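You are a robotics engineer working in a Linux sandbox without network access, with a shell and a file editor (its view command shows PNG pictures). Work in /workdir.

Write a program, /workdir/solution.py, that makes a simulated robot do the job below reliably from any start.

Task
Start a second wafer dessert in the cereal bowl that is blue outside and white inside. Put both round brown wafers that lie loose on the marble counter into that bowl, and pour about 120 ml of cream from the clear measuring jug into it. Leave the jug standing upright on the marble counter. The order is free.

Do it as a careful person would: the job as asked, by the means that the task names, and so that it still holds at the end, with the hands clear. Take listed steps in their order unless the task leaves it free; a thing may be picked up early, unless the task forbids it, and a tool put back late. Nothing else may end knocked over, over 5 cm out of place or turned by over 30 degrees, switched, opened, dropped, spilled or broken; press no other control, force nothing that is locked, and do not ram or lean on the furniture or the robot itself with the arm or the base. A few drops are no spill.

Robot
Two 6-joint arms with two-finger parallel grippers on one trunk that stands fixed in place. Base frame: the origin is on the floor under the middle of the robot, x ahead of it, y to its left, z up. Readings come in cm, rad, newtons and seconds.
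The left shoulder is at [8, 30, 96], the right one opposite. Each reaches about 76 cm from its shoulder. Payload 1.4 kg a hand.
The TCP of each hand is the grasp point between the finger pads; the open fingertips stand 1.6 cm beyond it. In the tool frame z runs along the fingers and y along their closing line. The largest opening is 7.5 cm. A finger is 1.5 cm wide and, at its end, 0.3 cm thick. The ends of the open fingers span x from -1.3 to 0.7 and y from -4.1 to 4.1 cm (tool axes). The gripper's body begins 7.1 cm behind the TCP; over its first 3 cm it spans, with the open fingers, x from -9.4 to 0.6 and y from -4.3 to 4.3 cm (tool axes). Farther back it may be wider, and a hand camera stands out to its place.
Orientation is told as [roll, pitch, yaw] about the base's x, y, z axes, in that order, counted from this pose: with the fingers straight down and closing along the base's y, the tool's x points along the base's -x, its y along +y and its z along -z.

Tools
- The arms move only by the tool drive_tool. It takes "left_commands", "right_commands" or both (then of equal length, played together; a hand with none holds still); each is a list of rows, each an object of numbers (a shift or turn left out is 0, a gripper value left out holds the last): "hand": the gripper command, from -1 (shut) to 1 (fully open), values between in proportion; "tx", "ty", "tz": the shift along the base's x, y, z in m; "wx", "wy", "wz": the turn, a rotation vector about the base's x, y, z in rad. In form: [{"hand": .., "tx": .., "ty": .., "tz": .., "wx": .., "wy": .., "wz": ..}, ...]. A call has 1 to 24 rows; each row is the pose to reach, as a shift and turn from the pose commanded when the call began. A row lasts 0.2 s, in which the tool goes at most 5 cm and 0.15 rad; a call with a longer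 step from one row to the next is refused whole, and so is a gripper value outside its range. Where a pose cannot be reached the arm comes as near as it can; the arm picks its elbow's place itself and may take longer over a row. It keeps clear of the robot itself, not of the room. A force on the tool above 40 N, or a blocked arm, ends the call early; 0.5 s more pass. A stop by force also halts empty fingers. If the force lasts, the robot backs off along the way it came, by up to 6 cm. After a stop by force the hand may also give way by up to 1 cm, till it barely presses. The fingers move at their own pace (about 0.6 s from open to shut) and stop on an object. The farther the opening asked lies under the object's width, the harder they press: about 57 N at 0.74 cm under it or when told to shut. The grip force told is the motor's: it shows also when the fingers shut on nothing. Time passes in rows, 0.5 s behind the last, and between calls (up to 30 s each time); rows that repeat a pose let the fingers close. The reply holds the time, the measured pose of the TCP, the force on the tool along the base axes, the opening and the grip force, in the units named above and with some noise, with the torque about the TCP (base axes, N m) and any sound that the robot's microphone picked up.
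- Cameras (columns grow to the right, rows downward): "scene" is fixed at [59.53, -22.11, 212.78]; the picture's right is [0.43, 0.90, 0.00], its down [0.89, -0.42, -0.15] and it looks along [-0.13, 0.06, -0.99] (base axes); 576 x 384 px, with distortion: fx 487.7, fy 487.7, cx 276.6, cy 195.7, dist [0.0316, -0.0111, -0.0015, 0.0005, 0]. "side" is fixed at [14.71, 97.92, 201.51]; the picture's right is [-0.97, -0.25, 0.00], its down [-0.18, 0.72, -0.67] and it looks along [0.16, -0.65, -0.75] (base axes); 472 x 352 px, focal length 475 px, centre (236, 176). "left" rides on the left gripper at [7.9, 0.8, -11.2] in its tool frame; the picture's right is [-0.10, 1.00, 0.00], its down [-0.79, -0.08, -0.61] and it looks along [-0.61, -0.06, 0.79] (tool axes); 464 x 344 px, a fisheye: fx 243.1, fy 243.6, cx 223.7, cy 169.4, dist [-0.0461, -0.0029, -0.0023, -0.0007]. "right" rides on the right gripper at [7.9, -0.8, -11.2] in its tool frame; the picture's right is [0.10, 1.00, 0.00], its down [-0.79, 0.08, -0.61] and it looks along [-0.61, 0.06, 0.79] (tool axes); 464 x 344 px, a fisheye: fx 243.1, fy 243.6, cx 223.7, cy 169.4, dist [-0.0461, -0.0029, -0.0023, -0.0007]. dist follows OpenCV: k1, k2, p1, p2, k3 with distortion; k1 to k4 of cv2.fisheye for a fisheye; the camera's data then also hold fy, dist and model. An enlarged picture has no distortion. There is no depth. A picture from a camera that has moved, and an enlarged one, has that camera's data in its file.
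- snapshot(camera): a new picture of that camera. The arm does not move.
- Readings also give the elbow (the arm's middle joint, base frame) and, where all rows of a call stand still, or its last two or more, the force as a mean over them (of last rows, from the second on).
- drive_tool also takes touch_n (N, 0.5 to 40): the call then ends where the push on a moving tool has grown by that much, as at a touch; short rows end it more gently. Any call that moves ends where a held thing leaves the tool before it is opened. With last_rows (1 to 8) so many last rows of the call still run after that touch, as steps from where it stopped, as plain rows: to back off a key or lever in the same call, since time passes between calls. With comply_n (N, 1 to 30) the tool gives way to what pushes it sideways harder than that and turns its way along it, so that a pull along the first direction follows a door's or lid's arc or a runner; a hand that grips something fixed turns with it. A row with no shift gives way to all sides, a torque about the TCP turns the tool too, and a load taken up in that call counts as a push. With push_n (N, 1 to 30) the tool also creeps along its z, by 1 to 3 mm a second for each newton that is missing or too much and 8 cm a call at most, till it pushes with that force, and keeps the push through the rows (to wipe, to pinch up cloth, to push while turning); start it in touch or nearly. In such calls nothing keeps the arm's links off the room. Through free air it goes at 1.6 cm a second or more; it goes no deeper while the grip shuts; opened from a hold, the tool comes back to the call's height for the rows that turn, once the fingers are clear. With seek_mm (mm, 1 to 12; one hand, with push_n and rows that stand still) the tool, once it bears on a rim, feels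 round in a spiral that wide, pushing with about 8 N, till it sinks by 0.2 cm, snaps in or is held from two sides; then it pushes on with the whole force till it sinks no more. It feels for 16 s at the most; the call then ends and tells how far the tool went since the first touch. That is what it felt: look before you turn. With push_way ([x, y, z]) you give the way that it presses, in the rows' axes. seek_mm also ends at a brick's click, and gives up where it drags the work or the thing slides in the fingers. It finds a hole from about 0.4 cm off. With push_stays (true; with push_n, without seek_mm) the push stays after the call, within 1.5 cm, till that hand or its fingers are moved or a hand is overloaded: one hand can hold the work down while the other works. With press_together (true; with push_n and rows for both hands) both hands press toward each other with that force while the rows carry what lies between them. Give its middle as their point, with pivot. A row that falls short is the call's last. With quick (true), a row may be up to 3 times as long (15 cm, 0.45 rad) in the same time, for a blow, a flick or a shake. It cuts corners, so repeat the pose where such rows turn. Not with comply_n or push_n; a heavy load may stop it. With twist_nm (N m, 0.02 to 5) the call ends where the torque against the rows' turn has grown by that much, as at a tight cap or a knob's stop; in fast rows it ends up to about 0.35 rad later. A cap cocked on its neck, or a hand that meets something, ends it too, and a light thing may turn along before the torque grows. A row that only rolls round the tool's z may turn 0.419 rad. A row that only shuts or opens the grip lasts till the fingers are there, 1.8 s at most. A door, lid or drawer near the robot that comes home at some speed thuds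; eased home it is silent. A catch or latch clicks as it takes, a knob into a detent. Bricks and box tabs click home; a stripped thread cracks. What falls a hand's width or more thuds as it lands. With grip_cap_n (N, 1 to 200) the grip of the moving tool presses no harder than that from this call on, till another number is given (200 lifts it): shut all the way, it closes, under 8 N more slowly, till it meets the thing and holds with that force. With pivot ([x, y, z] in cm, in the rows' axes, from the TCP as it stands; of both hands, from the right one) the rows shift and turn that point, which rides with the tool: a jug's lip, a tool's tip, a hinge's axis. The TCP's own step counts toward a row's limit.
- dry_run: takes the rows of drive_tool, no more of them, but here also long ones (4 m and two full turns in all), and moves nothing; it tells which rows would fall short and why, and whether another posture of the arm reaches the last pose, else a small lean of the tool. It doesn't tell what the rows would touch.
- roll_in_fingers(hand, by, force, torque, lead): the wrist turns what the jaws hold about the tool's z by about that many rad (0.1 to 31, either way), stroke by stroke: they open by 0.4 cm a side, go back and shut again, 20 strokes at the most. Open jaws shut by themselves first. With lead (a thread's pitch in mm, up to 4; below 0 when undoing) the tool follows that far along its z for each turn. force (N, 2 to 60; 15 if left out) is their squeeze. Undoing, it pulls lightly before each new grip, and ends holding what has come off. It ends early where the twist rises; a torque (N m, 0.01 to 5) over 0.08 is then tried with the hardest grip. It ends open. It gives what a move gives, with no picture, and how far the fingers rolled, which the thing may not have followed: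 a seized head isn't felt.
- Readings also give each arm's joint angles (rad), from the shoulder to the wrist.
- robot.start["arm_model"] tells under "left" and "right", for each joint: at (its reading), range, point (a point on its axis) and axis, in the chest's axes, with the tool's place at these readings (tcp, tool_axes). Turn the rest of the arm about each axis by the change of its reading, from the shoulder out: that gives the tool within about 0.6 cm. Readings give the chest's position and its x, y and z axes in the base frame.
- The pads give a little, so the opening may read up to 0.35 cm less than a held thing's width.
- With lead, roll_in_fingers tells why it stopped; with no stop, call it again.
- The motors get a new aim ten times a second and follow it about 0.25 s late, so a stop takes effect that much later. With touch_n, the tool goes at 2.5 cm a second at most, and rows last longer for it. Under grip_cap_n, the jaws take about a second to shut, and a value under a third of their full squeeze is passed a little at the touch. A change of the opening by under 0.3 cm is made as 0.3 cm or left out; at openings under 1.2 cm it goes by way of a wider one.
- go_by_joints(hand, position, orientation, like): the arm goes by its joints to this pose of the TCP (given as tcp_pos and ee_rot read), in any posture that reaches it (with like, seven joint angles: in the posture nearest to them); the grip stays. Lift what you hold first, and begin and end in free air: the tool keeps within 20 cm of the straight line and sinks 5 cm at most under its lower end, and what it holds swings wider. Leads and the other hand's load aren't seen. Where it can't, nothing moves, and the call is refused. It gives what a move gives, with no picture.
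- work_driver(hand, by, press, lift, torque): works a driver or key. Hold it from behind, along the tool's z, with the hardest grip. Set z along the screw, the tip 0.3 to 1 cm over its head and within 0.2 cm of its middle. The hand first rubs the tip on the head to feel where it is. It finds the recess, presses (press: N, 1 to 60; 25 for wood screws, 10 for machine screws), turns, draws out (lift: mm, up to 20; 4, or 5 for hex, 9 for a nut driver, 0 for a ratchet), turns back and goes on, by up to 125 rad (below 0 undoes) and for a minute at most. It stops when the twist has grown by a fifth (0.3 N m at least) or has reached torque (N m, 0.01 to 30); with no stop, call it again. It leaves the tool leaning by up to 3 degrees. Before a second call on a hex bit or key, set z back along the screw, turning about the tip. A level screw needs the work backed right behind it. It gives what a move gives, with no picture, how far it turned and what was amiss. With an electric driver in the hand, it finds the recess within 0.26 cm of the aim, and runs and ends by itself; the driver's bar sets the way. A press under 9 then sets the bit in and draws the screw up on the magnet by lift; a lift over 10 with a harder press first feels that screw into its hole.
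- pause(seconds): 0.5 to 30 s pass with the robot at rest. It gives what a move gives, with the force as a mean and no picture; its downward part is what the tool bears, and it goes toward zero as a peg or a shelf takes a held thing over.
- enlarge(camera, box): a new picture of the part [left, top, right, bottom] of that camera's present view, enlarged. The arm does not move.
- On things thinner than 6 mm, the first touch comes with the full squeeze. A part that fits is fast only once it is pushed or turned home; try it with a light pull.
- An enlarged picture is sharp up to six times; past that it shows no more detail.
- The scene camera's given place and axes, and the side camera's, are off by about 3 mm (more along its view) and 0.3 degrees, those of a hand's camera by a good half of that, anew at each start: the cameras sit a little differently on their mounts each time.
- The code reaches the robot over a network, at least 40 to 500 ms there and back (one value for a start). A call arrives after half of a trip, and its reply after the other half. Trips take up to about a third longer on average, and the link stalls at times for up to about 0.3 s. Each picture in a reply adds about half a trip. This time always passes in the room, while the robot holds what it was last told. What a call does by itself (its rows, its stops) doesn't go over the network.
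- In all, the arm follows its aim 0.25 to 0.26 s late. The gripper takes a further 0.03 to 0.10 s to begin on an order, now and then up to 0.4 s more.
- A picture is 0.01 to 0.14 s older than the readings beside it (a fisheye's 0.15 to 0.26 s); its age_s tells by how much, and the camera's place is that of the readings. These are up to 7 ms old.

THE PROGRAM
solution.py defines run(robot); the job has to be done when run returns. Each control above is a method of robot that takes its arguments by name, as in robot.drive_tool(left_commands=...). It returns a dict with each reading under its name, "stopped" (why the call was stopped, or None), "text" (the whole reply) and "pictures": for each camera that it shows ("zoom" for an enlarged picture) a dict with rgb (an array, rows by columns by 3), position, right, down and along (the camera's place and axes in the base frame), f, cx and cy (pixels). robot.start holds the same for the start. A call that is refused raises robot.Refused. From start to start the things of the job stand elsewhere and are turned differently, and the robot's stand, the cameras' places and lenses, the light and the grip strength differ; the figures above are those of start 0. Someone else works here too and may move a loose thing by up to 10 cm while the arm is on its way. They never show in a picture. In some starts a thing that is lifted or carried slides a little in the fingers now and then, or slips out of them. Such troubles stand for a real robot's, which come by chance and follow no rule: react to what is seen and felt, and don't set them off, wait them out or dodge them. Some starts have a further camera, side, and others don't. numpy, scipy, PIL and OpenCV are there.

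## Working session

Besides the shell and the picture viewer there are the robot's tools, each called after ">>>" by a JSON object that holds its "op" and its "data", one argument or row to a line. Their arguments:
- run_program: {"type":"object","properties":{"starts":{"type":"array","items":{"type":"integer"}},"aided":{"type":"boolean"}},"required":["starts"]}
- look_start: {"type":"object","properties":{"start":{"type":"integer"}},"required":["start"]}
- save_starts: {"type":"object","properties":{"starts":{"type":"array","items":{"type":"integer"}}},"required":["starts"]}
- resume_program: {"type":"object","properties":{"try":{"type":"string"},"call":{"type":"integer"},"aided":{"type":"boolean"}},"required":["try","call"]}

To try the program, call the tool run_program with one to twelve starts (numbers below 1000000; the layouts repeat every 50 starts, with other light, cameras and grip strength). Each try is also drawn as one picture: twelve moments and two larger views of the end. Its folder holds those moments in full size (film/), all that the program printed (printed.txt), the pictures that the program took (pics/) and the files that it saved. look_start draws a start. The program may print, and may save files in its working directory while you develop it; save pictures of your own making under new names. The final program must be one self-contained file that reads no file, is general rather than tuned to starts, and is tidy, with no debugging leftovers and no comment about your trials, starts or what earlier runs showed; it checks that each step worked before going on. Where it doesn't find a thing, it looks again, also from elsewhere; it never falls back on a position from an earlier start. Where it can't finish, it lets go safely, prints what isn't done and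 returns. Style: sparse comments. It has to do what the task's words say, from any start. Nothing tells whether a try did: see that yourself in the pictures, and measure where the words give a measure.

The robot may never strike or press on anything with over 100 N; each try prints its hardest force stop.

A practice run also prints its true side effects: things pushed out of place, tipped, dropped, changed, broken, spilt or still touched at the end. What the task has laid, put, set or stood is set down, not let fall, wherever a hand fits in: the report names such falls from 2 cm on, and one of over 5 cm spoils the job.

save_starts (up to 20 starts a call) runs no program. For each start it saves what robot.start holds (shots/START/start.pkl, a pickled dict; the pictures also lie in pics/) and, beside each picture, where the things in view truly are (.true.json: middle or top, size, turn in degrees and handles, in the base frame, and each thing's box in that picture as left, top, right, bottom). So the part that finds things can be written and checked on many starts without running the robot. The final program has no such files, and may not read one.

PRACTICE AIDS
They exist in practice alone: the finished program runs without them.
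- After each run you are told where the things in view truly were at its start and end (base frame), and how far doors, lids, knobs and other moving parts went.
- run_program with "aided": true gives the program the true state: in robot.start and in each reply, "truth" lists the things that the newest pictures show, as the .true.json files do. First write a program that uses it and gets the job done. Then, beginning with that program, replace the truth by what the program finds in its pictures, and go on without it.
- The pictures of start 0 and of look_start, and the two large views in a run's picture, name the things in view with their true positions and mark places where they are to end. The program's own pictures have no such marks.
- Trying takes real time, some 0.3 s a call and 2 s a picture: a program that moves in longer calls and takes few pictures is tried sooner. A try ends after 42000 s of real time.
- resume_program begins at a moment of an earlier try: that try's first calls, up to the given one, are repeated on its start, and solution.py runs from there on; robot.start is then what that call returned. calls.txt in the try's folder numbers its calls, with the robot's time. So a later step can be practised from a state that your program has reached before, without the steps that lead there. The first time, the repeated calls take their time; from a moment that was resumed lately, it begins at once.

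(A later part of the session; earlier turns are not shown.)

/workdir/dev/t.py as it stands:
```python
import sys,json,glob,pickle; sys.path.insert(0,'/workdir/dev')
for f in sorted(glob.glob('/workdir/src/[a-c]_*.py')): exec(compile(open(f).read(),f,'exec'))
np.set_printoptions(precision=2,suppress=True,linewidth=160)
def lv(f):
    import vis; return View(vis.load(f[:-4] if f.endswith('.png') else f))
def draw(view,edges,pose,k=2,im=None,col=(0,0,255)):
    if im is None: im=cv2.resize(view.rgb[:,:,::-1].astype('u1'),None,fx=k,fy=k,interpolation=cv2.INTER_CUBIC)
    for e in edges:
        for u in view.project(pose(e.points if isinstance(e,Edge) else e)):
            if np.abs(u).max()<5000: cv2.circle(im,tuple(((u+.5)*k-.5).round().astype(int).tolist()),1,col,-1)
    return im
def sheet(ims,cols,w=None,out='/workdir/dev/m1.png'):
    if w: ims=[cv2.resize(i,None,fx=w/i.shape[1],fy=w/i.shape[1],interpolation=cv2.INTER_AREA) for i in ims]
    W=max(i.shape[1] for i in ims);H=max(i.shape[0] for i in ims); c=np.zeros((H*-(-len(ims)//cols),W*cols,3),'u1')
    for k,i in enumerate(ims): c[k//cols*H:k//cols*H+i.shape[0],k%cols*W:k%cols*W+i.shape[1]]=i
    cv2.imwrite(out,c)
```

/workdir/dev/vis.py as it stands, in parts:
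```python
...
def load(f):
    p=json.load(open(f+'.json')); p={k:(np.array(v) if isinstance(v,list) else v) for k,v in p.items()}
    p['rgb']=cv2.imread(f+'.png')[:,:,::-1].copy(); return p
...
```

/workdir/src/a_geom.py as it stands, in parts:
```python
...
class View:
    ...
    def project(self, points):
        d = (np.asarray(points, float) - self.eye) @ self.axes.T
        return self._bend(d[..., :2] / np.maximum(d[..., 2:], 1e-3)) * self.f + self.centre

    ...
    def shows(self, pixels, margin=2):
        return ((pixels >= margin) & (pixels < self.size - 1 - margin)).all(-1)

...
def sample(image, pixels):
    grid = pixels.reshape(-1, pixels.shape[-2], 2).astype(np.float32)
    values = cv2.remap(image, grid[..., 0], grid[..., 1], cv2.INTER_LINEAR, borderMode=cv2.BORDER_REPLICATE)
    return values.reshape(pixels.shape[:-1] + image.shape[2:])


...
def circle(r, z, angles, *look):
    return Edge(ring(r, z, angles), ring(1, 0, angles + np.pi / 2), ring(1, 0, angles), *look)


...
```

```bash
cd /workdir; cat dev/summ.py; python3 dev/summ.py; cat dev/vis.py; cat dev/sheet.py; python3 - <<'E'
import pickle,json
s=pickle.load(open('shots/0/start.pkl','rb'))
print(s.keys()); print(json.dumps(s['arm_model'])); 
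print(open('shots/0/pics/000_scene.true.json').read())
E
```

```text
import pickle, json, glob, numpy as np, cv2, os, sys
ims=[]
for s in sorted(int(os.path.basename(p)) for p in glob.glob('shots/*')):
    d=pickle.load(open(f'shots/{s}/start.pkl','rb'))
    t=json.load(open(f'shots/{s}/pics/000_scene.true.json'))['things']
    o=[]
    for x in t:
        if x['name'] in('vanilla wafer','cereal bowl','measuring jug'):
            o.append((x['name'].split()[1],x['centre'],x['yaw'] if 'jug' in x['name'] else '', x['size'] ))
        elif x['name']=='counter front': o.append(('C',x['top'],x['yaw']))
    p=d['pictures']
    print(s,list(p), np.round(p['scene']['position']),p['scene']['f'],p['scene']['rgb'].shape, d['left_tcp_pos'],d['right_tcp_pos'],d['chest position'])
    for x in sorted(o,key=lambda a:a[0]): print('    ',*x)
    print('    others:',[x['name'] for x in t if x['name'] not in('vanilla wafer','cereal bowl','measuring jug','counter front')])
0 ['scene', 'right', 'left', 'side'] [ 60. -22. 213.] 487.7 (384, 576, 3) [30.77, 30.24, 88.42] [29.32, -37.77, 88.41] [0.01, 0.01, 96.0]
     C [51.0, -5.0, 90.0] -90.0
     bowl [58.0, 2.9, 93.4]  [15.0, 14.8, 6.8]
     jug [47.5, -22.9, 97.2] 6.0 [17.3, 12.0, 14.5]
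     wafer [53.3, 18.3, 90.4]  [2.8, 2.9, 0.8]
     wafer [45.1, -2.1, 90.4]  [2.9, 2.8, 0.8]
    others: ['right dish cupboard door', 'top utensil unit drawer', 'kitchen scale tare button']
1 ['scene', 'right', 'left', 'side'] [ 22.  15. 210.] 477.2 (384, 576, 3) [30.82, 29.79, 88.48] [29.31, -37.71, 88.46] [-0.0, -0.02, 96.03]
     C [51.0, -10.0, 90.0] -90.0
     bowl [58.5, -6.4, 93.4]  [15.0, 14.8, 6.8]
     jug [47.2, -23.2, 97.2] -8.0 [17.3, 12.0, 14.5]
     wafer [49.2, 8.6, 90.4]  [2.8, 2.9, 0.8]
     wafer [46.8, -11.4, 90.4]  [2.9, 2.8, 0.8]
    others: ['top utensil unit drawer', 'kitchen scale tare button', 'right dish cupboard door', 'second utensil unit drawer']
2 ['scene', 'right', 'left', 'side'] [ 27. -28. 215.] 501.3 (384, 576, 3) [30.61, 29.89, 103.31] [23.64, -46.24, 103.42] [-0.0, -0.01, 95.99]
     C [46.0, -5.0, 90.0] -90.0
     bowl [49.1, 1.6, 93.4]  [15.0, 14.8, 6.8]
     jug [47.9, -22.5, 97.2] -95.0 [17.3, 12.0, 14.5]
     wafer [42.3, 25.7, 90.4]  [2.8, 2.9, 0.8]
     wafer [37.6, -6.0, 90.4]  [2.9, 2.8, 0.8]
    others: ['kitchen scale tare button', 'top utensil unit drawer', 'stemless glass']
3 ['scene', 'right', 'left', 'side'] [ 17.  10. 214.] 480.0 (384, 576, 3) [30.59, 30.01, 103.29] [23.77, -46.12, 103.4] [0.0, 0.01, 95.99]
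     C [46.0, -5.0, 90.0] -90.0
     bowl [52.7, 1.4, 93.4]  [15.0, 14.8, 6.8]
     jug [41.8, -23.4, 97.2] 134.0 [17.3, 12.0, 14.5]
     wafer [53.3, 23.2, 90.4]  [2.8, 2.9, 0.8]
     wafer [39.6, -3.1, 90.4]  [2.9, 2.8, 0.8]
    others: ['kitchen scale tare button', 'top utensil unit drawer', 'stemless glass']
4 ['scene', 'right', 'left', 'side'] [ 16.  -2. 209.] 519.7 (384, 576, 3) [39.7, 29.98, 88.85] [39.63, -30.28, 88.67] [0.02, -0.02, 96.0]
     C [61.0, 5.0, 90.0] -90.0
     bowl [66.7, 10.6, 93.4]  [15.0, 14.8, 6.8]
     jug [56.4, -17.6, 97.2] 159.0 [17.3, 12.0, 14.5]
     wafer [57.2, 23.7, 90.4]  [2.8, 2.9, 0.8]
     wafer [54.4, 3.5, 90.4]  [2.9, 2.8, 0.8]
    others: ['right dish cupboard door', 'left dish cupboard door']
5 ['scene', 'right', 'left', 'side'] [ 46.   3. 216.] 393.0 (384, 576, 3) [30.38, 30.24, 103.26] [23.57, -46.15, 103.4] [-0.0, 0.01, 96.0]
     C [46.0, -10.0, 90.0] -90.0
     bowl [44.5, -1.2, 93.4]  [15.0, 14.8, 6.8]
     jug [50.7, -35.2, 97.2] 158.0 [17.3, 12.0, 14.5]
     wafer [49.1, 21.1, 90.4]  [2.8, 2.9, 0.8]
     wafer [38.5, -16.3, 90.4]  [2.9, 2.8, 0.8]
    others: ['kitchen scale tare button', 'top utensil unit drawer', 'stemless glass']
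6 ['scene', 'right', 'left', 'side'] [ 67. -10. 214.] 330.0 (384, 576, 3) [39.7, 29.95, 88.52] [39.9, -30.34, 88.42] [0.01, -0.01, 96.02]
     C [61.0, 5.0, 90.0] -90.0
     bowl [69.3, 9.8, 93.4]  [15.0, 14.8, 6.8]
     jug [59.6, -9.8, 97.2] 77.0 [17.3, 12.0, 14.5]
     wafer [55.4, 25.6, 90.4]  [2.8, 2.9, 0.8]
     wafer [50.7, 4.8, 90.4]  [2.9, 2.8, 0.8]
    others: ['right dish cupboard door', 'left dish cupboard door']
7 ['scene', 'right', 'left', 'side'] [ 25.  11. 213.] 523.4 (384, 576, 3) [39.9, 29.64, 88.53] [39.39, -30.07, 88.45] [0.0, -0.02, 96.0]
     C [61.0, 5.0, 90.0] -90.0
     bowl [66.4, 9.4, 93.4]  [15.0, 14.8, 6.8]
     jug [62.2, -18.9, 97.2] 28.0 [17.3, 12.0, 14.5]
     wafer [54.5, 23.3, 90.4]  [2.8, 2.9, 0.8]
     wafer [50.7, 6.5, 90.4]  [2.9, 2.8, 0.8]
    others: ['right dish cupboard door', 'left dish cupboard door']
8 ['scene', 'right', 'left', 'side'] [  7.  -8. 210.] 520.0 (384, 576, 3) [30.67, 30.03, 88.53] [30.67, -30.21, 88.47] [0.01, 0.01, 96.02]
     C [51.0, 0.0, 90.0] -90.0
     bowl [56.9, 6.3, 93.4]  [15.0, 14.8, 6.8]
     jug [56.1, -27.3, 97.2] -22.0 [17.3, 12.0, 14.5]
     wafer [57.5, 22.6, 90.4]  [2.8, 2.9, 0.8]
     wafer [42.7, 3.2, 90.4]  [2.9, 2.8, 0.8]
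    others: ['right dish cupboard door', 'left dish cupboard door', 'top utensil unit drawer']
9 ['scene', 'right', 'left', 'side'] [ 20.  -6. 214.] 520.4 (384, 576, 3) [30.63, 29.77, 88.54] [29.32, -37.91, 88.44] [0.0, 0.0, 96.02]
     C [51.0, 0.0, 90.0] -90.0
     bowl [45.9, 6.4, 93.4]  [15.0, 14.8, 6.8]
     jug [51.8, -23.9, 97.2] 35.0 [17.3, 12.0, 14.5]
     wafer [60.3, 28.6, 90.4]  [2.8, 2.9, 0.8]
     wafer [44.1, -5.3, 90.4]  [2.9, 2.8, 0.8]
    others: ['right dish cupboard door', 'left dish cupboard door', 'top utensil unit drawer']
10 ['scene', 'right', 'left', 'side'] [ 14.  11. 211.] 523.4 (384, 576, 3) [30.46, 30.18, 88.52] [30.66, -29.93, 88.44] [-0.0, 0.0, 96.0]
     C [51.0, 5.0, 90.0] -90.0
     bowl [58.1, 8.9, 93.4]  [15.0, 14.8, 6.8]
     jug [48.4, -9.7, 97.2] 17.0 [17.3, 12.0, 14.5]
     wafer [57.8, 27.9, 90.4]  [2.8, 2.9, 0.8]
     wafer [45.0, 7.5, 90.4]  [2.9, 2.8, 0.8]
    others: ['right dish cupboard door', 'left dish cupboard door']
11 ['scene', 'right', 'left', 'side'] [ 37.  21. 212.] 344.8 (384, 576, 3) [30.55, 29.77, 88.52] [30.77, -30.03, 88.48] [-0.01, -0.01, 96.0]
     C [51.0, -5.0, 90.0] -90.0
     bowl [58.0, 0.5, 93.4]  [15.0, 14.8, 6.8]
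     jug [53.0, -27.7, 97.2] 148.0 [17.3, 12.0, 14.5]
     wafer [52.6, 14.7, 90.4]  [2.8, 2.9, 0.8]
     wafer [46.6, -1.6, 90.4]  [2.9, 2.8, 0.8]
    others: ['right dish cupboard door', 'top utensil unit drawer', 'kitchen scale tare button']
12 ['scene', 'right', 'left', 'side'] [ 35.   5. 215.] 436.0 (384, 576, 3) [30.76, 30.06, 88.5] [30.5, -30.03, 88.42] [-0.0, 0.01, 95.98]
     C [51.0, -5.0, 90.0] -90.0
     bowl [57.9, 2.0, 93.4]  [15.0, 14.8, 6.8]
     jug [58.6, -30.2, 97.2] 89.0 [17.3, 12.0, 14.5]
     wafer [46.3, 22.0, 90.4]  [2.8, 2.9, 0.8]
     wafer [44.3, -3.8, 90.4]  [2.9, 2.8, 0.8]
    others: ['right dish cupboard door', 'top utensil unit drawer', 'kitchen scale tare button']
13 ['scene', 'right', 'left', 'side'] [ 13. -10. 213.] 523.4 (384, 576, 3) [30.53, 29.99, 88.47] [29.34, -37.82, 88.47] [-0.01, -0.0, 96.01]
     C [51.0, -10.0, 90.0] -90.0
     bowl [50.4, -0.3, 93.4]  [15.0, 14.8, 6.8]
     jug [49.0, -25.9, 97.2] -104.0 [17.3, 12.0, 14.5]
     wafer [49.9, 16.7, 90.4]  [2.8, 2.9, 0.8]
     wafer [44.6, -13.3, 90.4]  [2.9, 2.8, 0.8]
    others: ['top utensil unit drawer', 'kitchen scale tare button', 'right dish cupboard door', 'second utensil unit drawer']
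14 ['scene', 'right', 'left', 'side'] [ 40.  18. 213.] 391.6 (384, 576, 3) [39.81, 30.04, 88.6] [39.8, -29.98, 88.49] [-0.02, 0.01, 96.0]
     C [61.0, -5.0, 90.0] -90.0
     bowl [66.3, 4.3, 93.4]  [15.0, 14.8, 6.8]
     jug [58.9, -22.9, 97.2] -176.0 [17.3, 12.0, 14.5]
     wafer [72.8, 21.6, 90.4]  [2.8, 2.9, 0.8]
     wafer [52.8, -1.3, 90.4]  [2.9, 2.8, 0.8]
    others: ['right dish cupboard door', 'top utensil unit drawer', 'kitchen scale tare button']
15 ['scene', 'right', 'left', 'side'] [ 47. -31. 213.] 331.6 (384, 576, 3) [30.93, 30.04, 88.56] [29.73, -24.61, 88.45] [-0.0, -0.01, 95.99]
     C [51.0, -10.0, 90.0] -90.0
     bowl [58.2, -3.6, 93.4]  [15.0, 14.8, 6.8]
     jug [48.9, -29.1, 97.2] -179.0 [17.3, 12.0, 14.5]
     wafer [47.2, 11.6, 90.4]  [2.8, 2.9, 0.8]
     wafer [44.3, -10.2, 90.4]  [2.9, 2.8, 0.8]
    others: ['top utensil unit drawer', 'kitchen scale tare button', 'right dish cupboard door', 'second utensil unit drawer']
16 ['scene', 'right', 'left', 'side'] [ 49.  20. 213.] 348.0 (384, 576, 3) [39.64, 30.01, 88.66] [30.55, -30.0, 88.42] [0.0, -0.01, 96.01]
     C [61.0, -5.0, 90.0] -90.0
     bowl [68.1, -0.3, 93.4]  [15.0, 14.8, 6.8]
     jug [58.7, -26.8, 97.2] 47.0 [17.3, 12.0, 14.5]
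     wafer [63.1, 21.9, 90.4]  [2.8, 2.9, 0.8]
     wafer [52.1, -6.5, 90.4]  [2.9, 2.8, 0.8]
    others: ['top utensil unit drawer', 'kitchen scale tare button', 'right dish cupboard door']
17 ['scene', 'right', 'left', 'side'] [  9.   3. 210.] 523.4 (384, 576, 3) [30.65, 30.03, 88.55] [30.58, -30.03, 88.44] [-0.01, -0.0, 96.0]
     C [51.0, -5.0, 90.0] -90.0
     bowl [55.3, 0.7, 93.4]  [15.0, 14.8, 6.8]
     jug [55.4, -21.2, 97.2] 146.0 [17.3, 12.0, 14.5]
     wafer [54.6, 17.2, 90.4]  [2.8, 2.9, 0.8]
     wafer [44.4, -7.9, 90.4]  [2.9, 2.8, 0.8]
    others: ['right dish cupboard door', 'top utensil unit drawer', 'kitchen scale tare button']
18 ['scene', 'right', 'left', 'side'] [ 28.  26. 211.] 523.4 (384, 576, 3) [39.73, 29.98, 88.52] [39.78, -30.15, 88.42] [-0.01, 0.0, 96.01]
     C [61.0, 5.0, 90.0] -90.0
     bowl [66.0, 12.0, 93.4]  [15.0, 14.8, 6.8]
     jug [64.0, -13.2, 97.2] -55.0 [17.3, 12.0, 14.5]
     wafer [57.6, 23.0, 90.4]  [2.8, 2.9, 0.8]
     wafer [55.0, 6.9, 90.4]  [2.9, 2.8, 0.8]
    others: ['right dish cupboard door', 'left dish cupboard door']
19 ['scene', 'right', 'left', 'side'] [ 63. -29. 211.] 379.8 (384, 576, 3) [30.56, 29.75, 88.48] [29.35, -37.81, 88.46] [0.0, -0.0, 96.0]
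     C [51.0, -5.0, 90.0] -90.0
     bowl [56.9, 0.7, 93.4]  [15.0, 14.8, 6.8]
     jug [45.2, -23.3, 97.2] -174.0 [17.3, 12.0, 14.5]
     wafer [50.2, 21.0, 90.4]  [2.8, 2.9, 0.8]
     wafer [43.4, -6.1, 90.4]  [2.9, 2.8, 0.8]
    others: ['right dish cupboard door', 'top utensil unit drawer', 'kitchen scale tare button', 'left dish cupboard door']
20 ['scene', 'right', 'left', 'side'] [ 31.  -2. 216.] 523.4 (384, 576, 3) [30.25, 30.02, 89.02] [30.73, -29.72, 88.42] [0.01, -0.01, 96.01]
     C [51.0, -5.0, 90.0] -90.0
     bowl [56.0, 2.0, 93.4]  [15.0, 14.8, 6.8]
     jug [51.5, -16.3, 97.2] -81.0 [17.3, 12.0, 14.5]
     wafer [52.3, 24.9, 90.4]  [2.8, 2.9, 0.8]
     wafer [42.0, -1.6, 90.4]  [2.9, 2.8, 0.8]
    others: ['right dish cupboard door', 'top utensil unit drawer', 'kitchen scale tare button']
21 ['scene', 'right', 'left', 'side'] [ 39. -39. 209.] 361.3 (384, 576, 3) [30.5, 30.05, 88.47] [29.93, -24.41, 88.42] [0.01, 0.01, 96.0]
     C [51.0, 0.0, 90.0] -90.0
     bowl [54.7, 7.3, 93.4]  [15.0, 14.8, 6.8]
     jug [51.5, -28.0, 97.2] -143.0 [17.3, 12.0, 14.5]
     wafer [53.1, 23.0, 90.4]  [2.8, 2.9, 0.8]
     wafer [42.8, 3.7, 90.4]  [2.9, 2.8, 0.8]
    others: ['right dish cupboard door', 'left dish cupboard door', 'top utensil unit drawer']
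22 ['scene', 'right', 'left', 'side'] [ 20.  16. 213.] 379.7 (384, 576, 3) [30.57, 30.2, 103.31] [23.7, -46.37, 103.49] [-0.0, -0.01, 95.98]
     C [46.0, -10.0, 90.0] -90.0
     bowl [50.6, -10.8, 93.4]  [15.0, 14.8, 6.8]
     jug [49.8, -31.8, 97.2] -124.0 [17.3, 12.0, 14.5]
     wafer [51.5, 10.6, 90.4]  [2.8, 2.9, 0.8]
     wafer [37.4, -18.0, 90.4]  [2.9, 2.8, 0.8]
    others: ['kitchen scale tare button', 'top utensil unit drawer', 'stemless glass']
23 ['scene', 'right', 'left', 'side'] [ 18.   3. 214.] 523.4 (384, 576, 3) [30.46, 30.25, 88.55] [30.69, -30.02, 88.43] [0.01, -0.0, 96.0]
     C [51.0, -5.0, 90.0] -90.0
     bowl [54.6, 2.0, 93.4]  [15.0, 14.8, 6.8]
     jug [51.1, -23.0, 97.2] 134.0 [17.3, 12.0, 14.5]
     wafer [55.3, 25.6, 90.4]  [2.8, 2.9, 0.8]
     wafer [43.0, -4.7, 90.4]  [2.9, 2.8, 0.8]
    others: ['right dish cupboard door', 'top utensil unit drawer', 'kitchen scale tare button']
24 ['scene', 'right', 'left', 'side'] [ 14.  16. 209.] 523.4 (384, 576, 3) [30.67, 30.02, 88.52] [29.31, -37.79, 88.45] [0.0, -0.0, 96.01]
     C [51.0, -5.0, 90.0] -90.0
     bowl [57.0, 0.6, 93.4]  [15.0, 14.8, 6.8]
     jug [46.2, -23.3, 97.2] -9.0 [17.3, 12.0, 14.5]
     wafer [45.5, 13.8, 90.4]  [2.8, 2.9, 0.8]
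     wafer [43.8, -6.8, 90.4]  [2.9, 2.8, 0.8]
    others: ['right dish cupboard door', 'top utensil unit drawer', 'kitchen scale tare button']
25 ['scene', 'right', 'left', 'side'] [ 50.  -6. 216.] 523.4 (384, 576, 3) [30.63, 30.23, 103.33] [23.68, -46.29, 103.46] [-0.0, 0.02, 96.01]
     C [46.0, -10.0, 90.0] -90.0
     bowl [51.9, -3.7, 93.4]  [15.0, 14.8, 6.8]
     jug [49.0, -30.6, 97.2] 39.0 [17.3, 12.0, 14.5]
     wafer [49.7, 14.2, 90.4]  [2.8, 2.9, 0.8]
     wafer [39.8, -13.9, 90.4]  [2.9, 2.8, 0.8]
    others: ['kitchen scale tare button', 'top utensil unit drawer', 'stemless glass']
26 ['scene', 'right', 'left', 'side'] [ 63.  24. 208.] 427.2 (384, 576, 3) [30.61, 30.25, 103.28] [24.27, -46.77, 103.44] [0.01, -0.01, 96.0]
     C [46.0, -10.0, 90.0] -90.0
     bowl [53.5, -3.1, 93.4]  [15.0, 14.8, 6.8]
     jug [41.8, -33.6, 97.2] -102.0 [17.3, 12.0, 14.5]
     wafer [54.5, 17.5, 90.4]  [2.8, 2.9, 0.8]
     wafer [41.1, -8.6, 90.4]  [2.9, 2.8, 0.8]
    others: ['top utensil unit drawer', 'stemless glass']
27 ['scene', 'right', 'left', 'side'] [ 29. -47. 208.] 456.5 (384, 576, 3) [30.72, 29.83, 88.88] [30.6, -29.8, 88.45] [0.0, -0.01, 96.01]
     C [51.0, -10.0, 90.0] -90.0
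     bowl [56.9, 0.6, 93.4]  [15.0, 14.8, 6.8]
     jug [55.1, -28.3, 97.2] 101.0 [17.3, 12.0, 14.5]
     wafer [56.0, 18.4, 90.4]  [2.8, 2.9, 0.8]
     wafer [44.0, -6.7, 90.4]  [2.9, 2.8, 0.8]
    others: ['top utensil unit drawer', 'kitchen scale tare button', 'right dish cupboard door', 'second utensil unit drawer']
28 ['scene', 'right', 'left', 'side'] [ 14. -10. 212.] 518.6 (384, 576, 3) [30.71, 29.99, 88.52] [30.63, -30.01, 88.43] [-0.01, -0.01, 95.99]
     C [51.0, -5.0, 90.0] -90.0
     bowl [47.1, 7.9, 93.4]  [15.0, 14.8, 6.8]
     jug [52.7, -15.8, 97.2] 169.0 [17.3, 12.0, 14.5]
     wafer [63.4, 17.0, 90.4]  [2.8, 2.9, 0.8]
     wafer [45.0, -3.8, 90.4]  [2.9, 2.8, 0.8]
    others: ['right dish cupboard door', 'top utensil unit drawer', 'kitchen scale tare button']
29 ['scene', 'right', 'left', 'side'] [ 46.  14. 214.] 360.3 (384, 576, 3) [39.85, 30.29, 88.61] [39.71, -30.24, 88.43] [-0.02, 0.01, 95.99]
     C [61.0, -5.0, 90.0] -90.0
     bowl [66.8, 2.4, 93.4]  [15.0, 14.8, 6.8]
     jug [60.3, -23.0, 97.2] 173.0 [17.3, 12.0, 14.5]
     wafer [69.3, 21.0, 90.4]  [2.8, 2.9, 0.8]
     wafer [51.6, -1.3, 90.4]  [2.9, 2.8, 0.8]
    others: ['right dish cupboard door', 'top utensil unit drawer', 'kitchen scale tare button']
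30 ['scene', 'right', 'left', 'side'] [ 17.  -4. 212.] 523.4 (384, 576, 3) [30.59, 29.99, 88.53] [30.82, -30.06, 88.47] [0.01, 0.0, 96.01]
     C [51.0, -5.0, 90.0] -90.0
     bowl [56.8, -1.2, 93.4]  [15.0, 14.8, 6.8]
     jug [55.2, -29.4, 97.2] -71.0 [17.3, 12.0, 14.5]
     wafer [52.4, 22.1, 90.4]  [2.8, 2.9, 0.8]
     wafer [44.0, -13.9, 90.4]  [2.9, 2.8, 0.8]
    others: ['right dish cupboard door', 'top utensil unit drawer', 'kitchen scale tare button']
31 ['scene', 'right', 'left', 'side'] [  9.  11. 209.] 523.4 (384, 576, 3) [30.54, 29.95, 88.47] [30.74, -30.04, 88.45] [0.0, 0.01, 95.99]
     C [51.0, -5.0, 90.0] -90.0
     bowl [56.0, 2.0, 93.4]  [15.0, 14.8, 6.8]
     jug [53.7, -23.7, 97.2] -113.0 [17.3, 12.0, 14.5]
     wafer [60.7, 21.0, 90.4]  [2.8, 2.9, 0.8]
     wafer [46.3, -8.4, 90.4]  [2.9, 2.8, 0.8]
    others: ['right dish cupboard door', 'top utensil unit drawer', 'kitchen scale tare button', 'left dish cupboard door']
32 ['scene', 'right', 'left', 'side'] [ 69. -28. 209.] 371.7 (384, 576, 3) [30.69, 30.11, 88.56] [30.76, -30.0, 88.47] [0.01, -0.0, 96.0]
     C [51.0, 0.0, 90.0] -90.0
     bowl [55.9, 12.5, 93.4]  [15.0, 14.8, 6.8]
     jug [50.5, -23.0, 97.2] 170.0 [17.3, 12.0, 14.5]
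     wafer [46.2, 29.8, 90.4]  [2.8, 2.9, 0.8]
     wafer [42.9, 1.2, 90.4]  [2.9, 2.8, 0.8]
    others: ['right dish cupboard door', 'left dish cupboard door', 'top utensil unit drawer']
33 ['scene', 'right', 'left', 'side'] [ 35.   4. 215.] 523.4 (384, 576, 3) [30.64, 30.02, 88.51] [30.66, -30.2, 88.44] [0.01, -0.02, 96.0]
     C [51.0, -5.0, 90.0] -90.0
     bowl [48.4, 6.3, 93.4]  [15.0, 14.8, 6.8]
     jug [56.8, -18.8, 97.2] 82.0 [17.3, 12.0, 14.5]
     wafer [61.5, 19.3, 90.4]  [2.8, 2.9, 0.8]
     wafer [44.4, -7.5, 90.4]  [2.9, 2.8, 0.8]
    others: ['right dish cupboard door', 'top utensil unit drawer', 'kitchen scale tare button']
34 ['scene', 'right', 'left', 'side'] [ 57. -10. 215.] 509.8 (384, 576, 3) [30.59, 29.77, 88.47] [29.93, -24.61, 88.43] [-0.0, -0.01, 96.0]
     C [51.0, -10.0, 90.0] -90.0
     bowl [49.7, -0.8, 93.4]  [15.0, 14.8, 6.8]
     jug [47.2, -33.7, 97.2] 138.0 [17.3, 12.0, 14.5]
     wafer [56.4, 16.9, 90.4]  [2.8, 2.9, 0.8]
     wafer [45.3, -15.5, 90.4]  [2.9, 2.8, 0.8]
    others: ['top utensil unit drawer', 'kitchen scale tare button', 'right dish cupboard door', 'second utensil unit drawer']
35 ['scene', 'right', 'left', 'side'] [ 36.  14. 215.] 358.1 (384, 576, 3) [30.56, 29.98, 103.31] [23.72, -46.26, 103.45] [-0.01, 0.01, 96.01]
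     C [46.0, -5.0, 90.0] -90.0
     bowl [51.9, -1.1, 93.4]  [15.0, 14.8, 6.8]
     jug [42.9, -22.5, 97.2] -118.0 [17.3, 12.0, 14.5]
     wafer [54.5, 22.0, 90.4]  [2.8, 2.9, 0.8]
     wafer [38.9, -3.8, 90.4]  [2.9, 2.8, 0.8]
    others: ['kitchen scale tare button', 'top utensil unit drawer', 'stemless glass']
36 ['scene', 'right', 'left', 'side'] [ 56. -32. 213.] 332.4 (384, 576, 3) [30.68, 30.02, 88.48] [30.65, -30.18, 88.47] [-0.01, 0.01, 96.02]
     C [51.0, -10.0, 90.0] -90.0
     bowl [48.0, 1.2, 93.4]  [15.0, 14.8, 6.8]
     jug [54.7, -31.7, 97.2] 179.0 [17.3, 12.0, 14.5]
     wafer [52.5, 19.3, 90.4]  [2.8, 2.9, 0.8]
     wafer [43.5, -11.7, 90.4]  [2.9, 2.8, 0.8]
    others: ['top utensil unit drawer', 'kitchen scale tare button', 'right dish cupboard door', 'second utensil unit drawer']
37 ['scene', 'right', 'left', 'side'] [ 81. -15. 209.] 516.4 (384, 576, 3) [30.36, 29.97, 88.87] [30.37, -30.12, 88.43] [0.0, 0.0, 96.01]
     C [51.0, -10.0, 90.0] -90.0
     bowl [56.0, -3.0, 93.4]  [15.0, 14.8, 6.8]
     jug [54.3, -30.6, 97.2] -23.0 [17.3, 12.0, 14.5]
     wafer [49.6, 18.7, 90.4]  [2.8, 2.9, 0.8]
     wafer [44.4, -10.6, 90.4]  [2.9, 2.8, 0.8]
    others: ['top utensil unit drawer', 'kitchen scale tare button', 'right dish cupboard door', 'second utensil unit drawer']
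38 ['scene', 'right', 'left', 'side'] [  8.  -0. 210.] 523.4 (384, 576, 3) [30.72, 30.07, 88.5] [30.61, -30.24, 88.41] [0.0, 0.01, 96.0]
     C [51.0, -5.0, 90.0] -90.0
     bowl [55.5, 2.9, 93.4]  [15.0, 14.8, 6.8]
     jug [51.2, -22.4, 97.2] 82.0 [17.3, 12.0, 14.5]
     wafer [56.6, 24.9, 90.4]  [2.8, 2.9, 0.8]
     wafer [43.0, -3.0, 90.4]  [2.9, 2.8, 0.8]
    others: ['right dish cupboard door', 'top utensil unit drawer', 'kitchen scale tare button']
39 ['scene', 'right', 'left', 'side'] [ 26. -22. 213.] 523.4 (384, 576, 3) [39.97, 29.74, 89.02] [39.79, -30.07, 88.46] [-0.0, 0.0, 95.98]
     C [61.0, -5.0, 90.0] -90.0
     bowl [64.6, 0.2, 93.4]  [15.0, 14.8, 6.8]
     jug [62.6, -22.2, 97.2] -25.0 [17.3, 12.0, 14.5]
     wafer [56.8, 24.9, 90.4]  [2.8, 2.9, 0.8]
     wafer [49.7, -7.9, 90.4]  [2.9, 2.8, 0.8]
    others: ['right dish cupboard door', 'top utensil unit drawer', 'kitchen scale tare button']
import json, numpy as np, cv2
def load(f):
    p=json.load(open(f+'.json')); p={k:(np.array(v) if isinstance(v,list) else v) for k,v in p.items()}
    p['rgb']=cv2.imread(f+'.png')[:,:,::-1].copy(); return p
def project(p,X):
    d=(np.asarray(X,float)-p['position'])@np.array([p['right'],p['down'],p['along']]).T
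    if p.get('model')=='fisheye':
        r=np.hypot(d[...,0],d[...,1])+1e-9; t=np.arctan2(r,d[...,2]); k=p['dist']
        s=t*(1+k[0]*t**2+k[1]*t**4+k[2]*t**6+k[3]*t**8)/r
        x,y=d[...,0]*s,d[...,1]*s
    else:
        x,y=d[...,0]/d[...,2],d[...,1]/d[...,2]
        if 'dist' in p:
            k=p['dist']; r2=x*x+y*y; g=1+k[0]*r2+k[1]*r2**2+k[4]*r2**3
            x,y=x*g+2*k[2]*x*y+k[3]*(r2+2*x*x),y*g+k[2]*(r2+2*y*y)+2*k[3]*x*y
    return np.stack([p['cx']+p['f']*x,p['cy']+p.get('fy',p['f'])*y],-1)
def plane(p,o,a,b,ra,rb,ppc=40,grid=True):
    A,B=np.meshgrid(np.arange(*ra,1/ppc),np.arange(*rb,1/ppc)[::-1])
    uv=project(p,np.array(o)+A[...,None]*np.array(a)+B[...,None]*np.array(b)).astype('f4')
    im=cv2.remap(p['rgb'],uv[...,0],uv[...,1],cv2.INTER_CUBIC)[:,:,::-1].copy()
    if grid:
        for i in range(int(np.ceil(ra[0])),int(ra[1])+1):
            for j in range(int(np.ceil(rb[0])),int(rb[1])+1):
                cv2.circle(im,(int((i-ra[0])*ppc),int((rb[1]-j)*ppc)),2 if i%5==0 and j%5==0 else 1,(0,0,255) if i%5==0 and j%5==0 else (0,160,0),-1)
    return im
import sys,cv2,glob,numpy as np
# usage: sheet.py cols cellw files...
cols=int(sys.argv[1]); cw=int(sys.argv[2]); fs=sys.argv[3:]
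ims=[]
for f in fs:
    i=cv2.imread(f); k=cw/i.shape[1]
    i=cv2.resize(i,None,fx=k,fy=k,interpolation=cv2.INTER_CUBIC if k>1 else cv2.INTER_AREA)
    cv2.putText(i,f.split('/')[-1][:-4],(3,14),0,0.5,(0,0,255),1); ims.append(i)
ch=max(i.shape[0] for i in ims); rows=-(-len(ims)//cols)
c=np.zeros((ch*rows,cw*cols,3),np.uint8)
for k,i in enumerate(ims): c[k//cols*ch:k//cols*ch+i.shape[0],k%cols*cw:k%cols*cw+min(cw,i.shape[1])]=i[:,:cw]
cv2.imwrite('/workdir/dev/m1.png',c)
dict_keys(['stopped', 'text', 'clock', 'left_tcp_pos', 'left_ee_rot', 'left_ft_force', 'left_ft_torque', 'left_width', 'left_finger_force', 'left_joint angles', 'left_elbow', 'right_tcp_pos', 'right_ee_rot', 'right_ft_force', 'right_ft_torque', 'right_width', 'right_finger_force', 'right_joint angles', 'right_elbow', 'chest position', 'chest axes', 'pictures', 'arm_model'])
{"left": {"at": [-0.00489, 0.13875, 0.0, 2.0649, 0.92834, 1.57551, -0.00506], "range": [[-2.58309, 3.01942], [-1.53589, 2.05949], [0.0, 0.0], [0.03491, 3.05433], [-1.53589, 1.53589], [0.03491, 3.10669], [-2.05949, 2.05949]], "point": [[6.0, 30.0, -4.09], [8.0, 30.01, 0.0], [8.0, 30.01, 0.0], [11.65, 30.03, 26.15], [34.95, 30.14, 16.49], [38.97, 30.16, 9.13], [35.06, 30.16, 5.56]], "axis": [[0.0, 0.0, -1.0], [-0.0049, 1.0, 0.0], [0.0, 0.0, 0.0], [-0.0049, 1.0, 0.0], [-0.0049, 1.0, 0.0], [0.9999, 0.0049, 0.0095], [-0.0095, -0.0048, 0.9999]], "slides": [false, false, false, false, false, false, false], "tcp": [30.78, 30.22, -7.58], "tool_axes": [[-1.0, 0.0001, -0.0095], [0.0001, 1.0, 0.0048], [0.0095, 0.0048, -0.9999]]}, "right": {"at": [-0.26861, 0.12793, 0.0, 2.07851, 0.93026, 1.5769, -0.28013], "range": [[-2.58309, 3.01942], [-1.53589, 2.05949], [0.0, 0.0], [0.03491, 3.05433], [-1.53589, 1.53589], [0.03491, 3.10669], [-2.05949, 2.05949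]], "point": [[6.0, -30.0, -4.09], [7.93, -30.53, 0.0], [7.93, -30.53, 0.0], [11.18, -31.42, 26.18], [33.62, -37.6, 16.46], [37.46, -38.66, 9.08], [33.66, -37.64, 5.53]], "axis": [[0.0, 0.0, 1.0], [0.2653, 0.9642, 0.0], [0.0, 0.0, 0.0], [0.2653, 0.9642, 0.0], [0.2653, 0.9642, 0.0], [-0.9641, 0.2653, -0.0048], [0.003, -0.0072, -1.0]], "slides": [false, false, false, false, false, false, false], "tcp": [29.3, -37.78, -7.58], "tool_axes": [[-0.9999, -0.0115, -0.0029], [-0.0115, 0.9999, -0.0073], [0.003, -0.0072, -1.0]]}}
{"time_s": 0.0, "things": [{"name": "vanilla wafer", "centre": [53.3, 18.3, 90.4], "size": [2.8, 2.9, 0.8], "yaw": 111.0, "tilt": 0, "foot_top_z": [90.0, 90.8], "box": [407, 176, 417, 187]}, {"name": "cereal bowl", "centre": [58.0, 2.9, 93.4], "size": [15.0, 14.8, 6.8], "yaw": 103.0, "tilt": 0, "foot_top_z": [90.0, 96.8], "box": [339, 190, 402, 253]}, {"name": "vanilla wafer", "centre": [45.1, -2.1, 90.4], "size": [2.9, 2.8, 0.8], "yaw": -155.0, "tilt": 0, "foot_top_z": [90.0, 90.8], "box": [320, 181, 331, 192]}, {"name": "measuring jug", "centre": [47.5, -22.9, 97.2], "size": [17.3, 12.0, 14.5], "yaw": 6.0, "tilt": 0, "foot_top_z": [90.0, 104.5], "handles": [[55.4, -22.1, 98.0]], "box": [221, 190, 276, 259]}, {"name": "counter front", "top": [51.0, -5.0, 90.0], "size": [110.0, 23.0], "yaw": -90.0}, {"name": "right dish cupboard door", "centre": [42.4, -31.9, 51.1], "handles": [[37.7, -15.6, 74.7]], "moves": "turns", "axis": [0.0, 0.0, 1.0], "pivot": [41.5, -51.8, 50.9], "now": 0.0, "shut_open": [0.0, 108.0]}, {"name": "top utensil unit drawer", "centre": [62.3, 53.0, 78.0], "handles": [[37.7, 53.0, 79.7]], "moves": "slides", "axis": [-1.0, 0.0, 0.0], "now": 0.0, "shut_open": [0.0, 47.5]}, {"name": "kitchen scale tare button", "centre": [59.8, 59.9, 91.9],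 "handles": [[59.8, 59.9, 92.1]], "moves": "slides", "axis": [0.0, 0.0, -1.0], "now": -0.0, "shut_open": [0.0, 0.2], "box": [570, 129, 577, 137]}]}
```

View /workdir/start0/pics/000_scene.png

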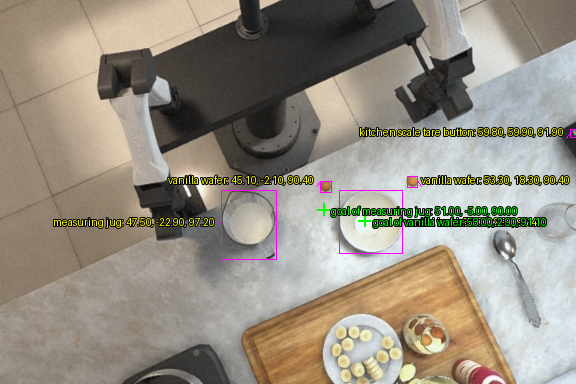

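```bash
cd /workdir; ls runs/006_start2/pics/*.png | xargs -n1 basename | tr '\n' ' '; python3 dev/sheet.py 3 500 runs/006_start2/pics/012_right.png runs/006_start2/pics/030_right.png runs/006_start2/pics/041_right.png runs/006_start2/pics/040_zoom.png runs/006_start2/pics/042_zoom.png runs/006_start2/pics/043_zoom.png runs/007_start2/pics/019_right.png runs/007_start2/pics/025_right.png runs/007_start2/pics/032_right.png
```

```text
000_left.png 000_right.png 000_scene.png 000_side.png 002_left.png 003_zoom.png 012_right.png 027_zoom.png 029_zoom.png 030_right.png 031_zoom.png 032_zoom.png 035_zoom.png 037_zoom.png 040_zoom.png 041_right.png 042_zoom.png 043_zoom.png 045_zoom.png 048_zoom.png 050_zoom.png 051_right.png 052_zoom.png 053_zoom.png 056_zoom.png 063_zoom.png 064_zoom.png 075_right.png 
```

View /workdir/dev/m1.png

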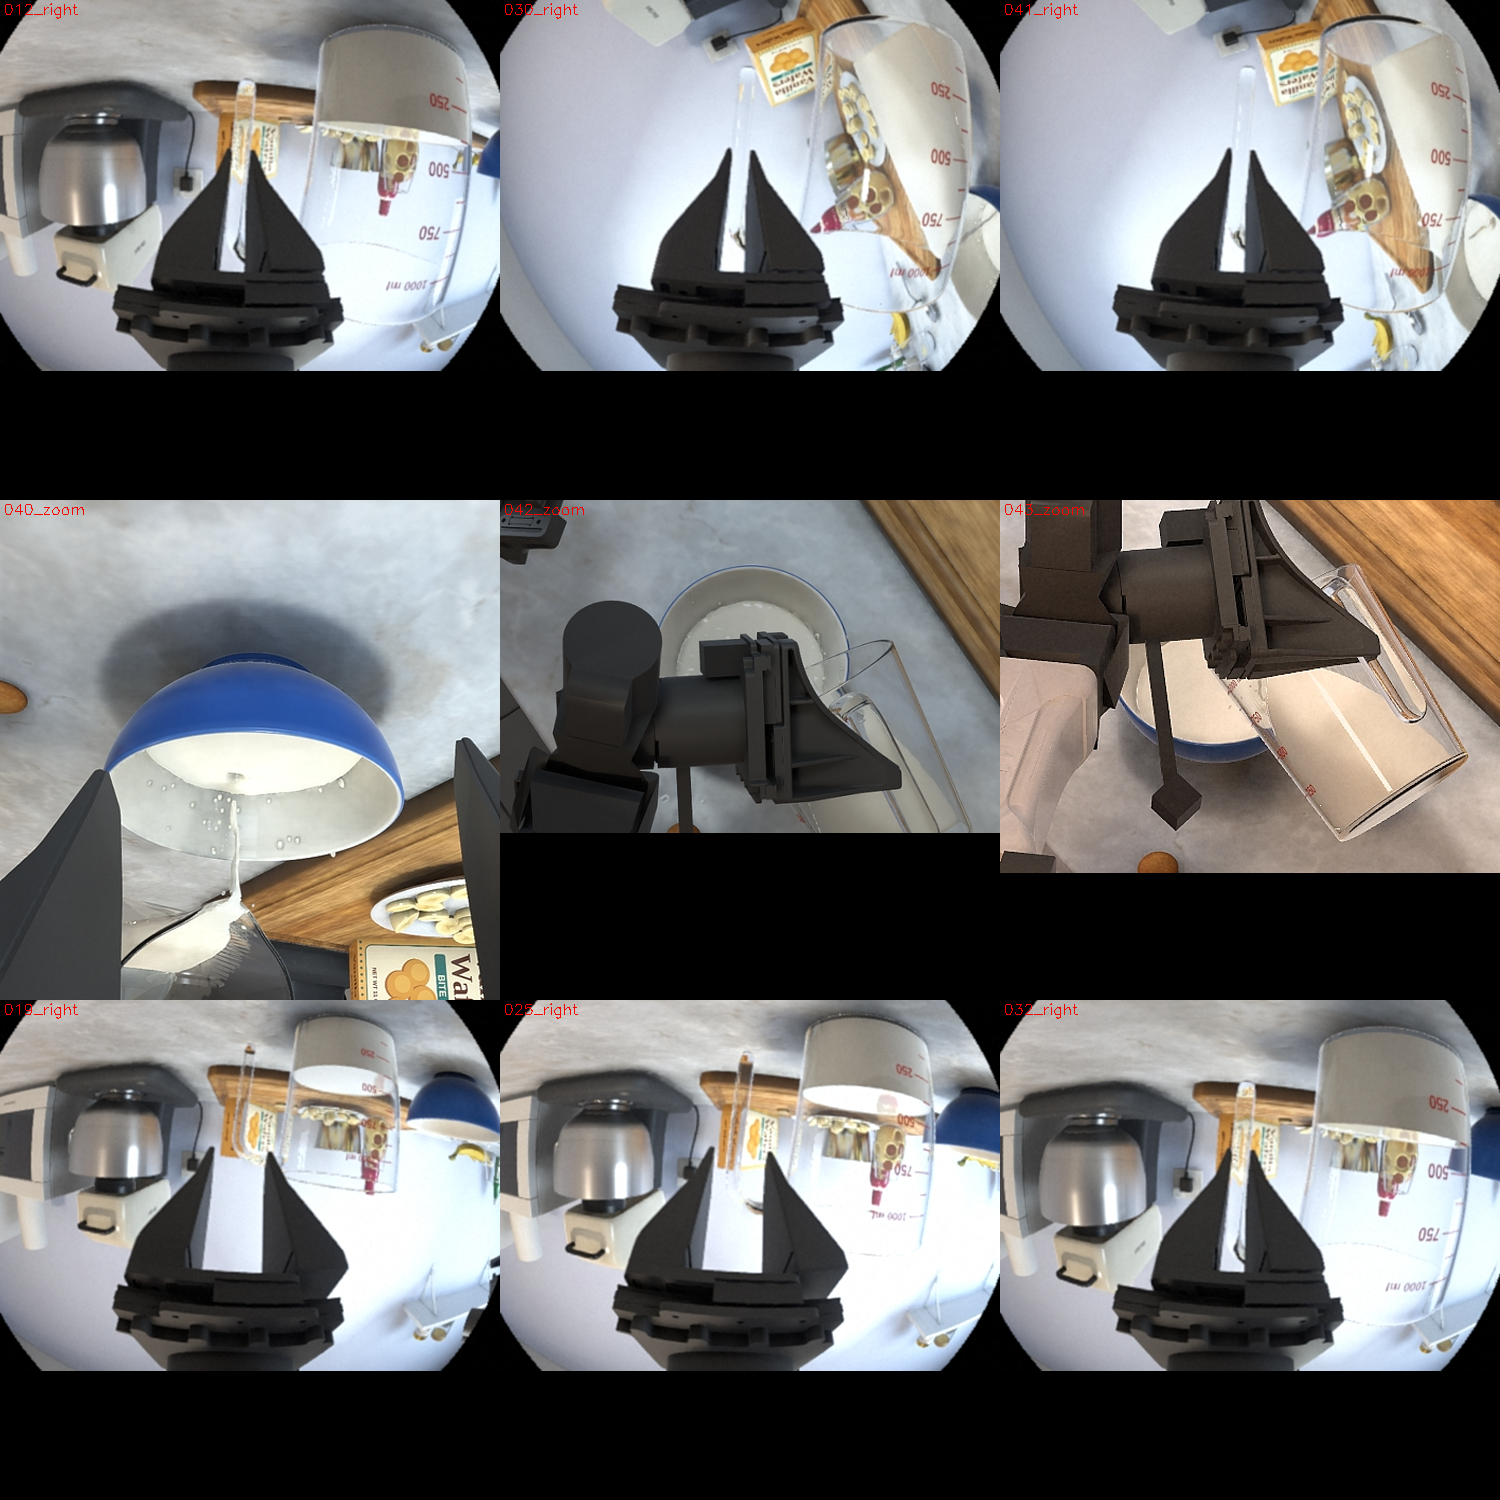

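```bash
cd /workdir/dev; cat > o1.py <<'E'
from t import *
ims=[]
for s in (6,11,15,16,21,22,26,29,32,35,36,5):
    v=lv(f'/workdir/shots/{s}/pics/000_scene')
    X,Y=np.meshgrid(np.arange(110,10,-.25),np.arange(70,-80,-.25),indexing='ij')
    u=v.project(np.stack([X,Y,X*0+90],-1))
    im=(sample(v.rgb,u)*v.shows(u)[...,None])[:,:,::-1].astype('u1').copy()
    for x in range(20,110,10):
        for y in range(-70,70,10): cv2.circle(im,(int((70-y)*4),int((110-x)*4)),2 if x==50 or y==0 else 1,(0,0,255),-1)
    cv2.putText(im,str(s),(5,20),0,.7,(0,255,255),2); ims.append(im)
sheet(ims,3)
E
python3 o1.py
```

```text
(no output)
```

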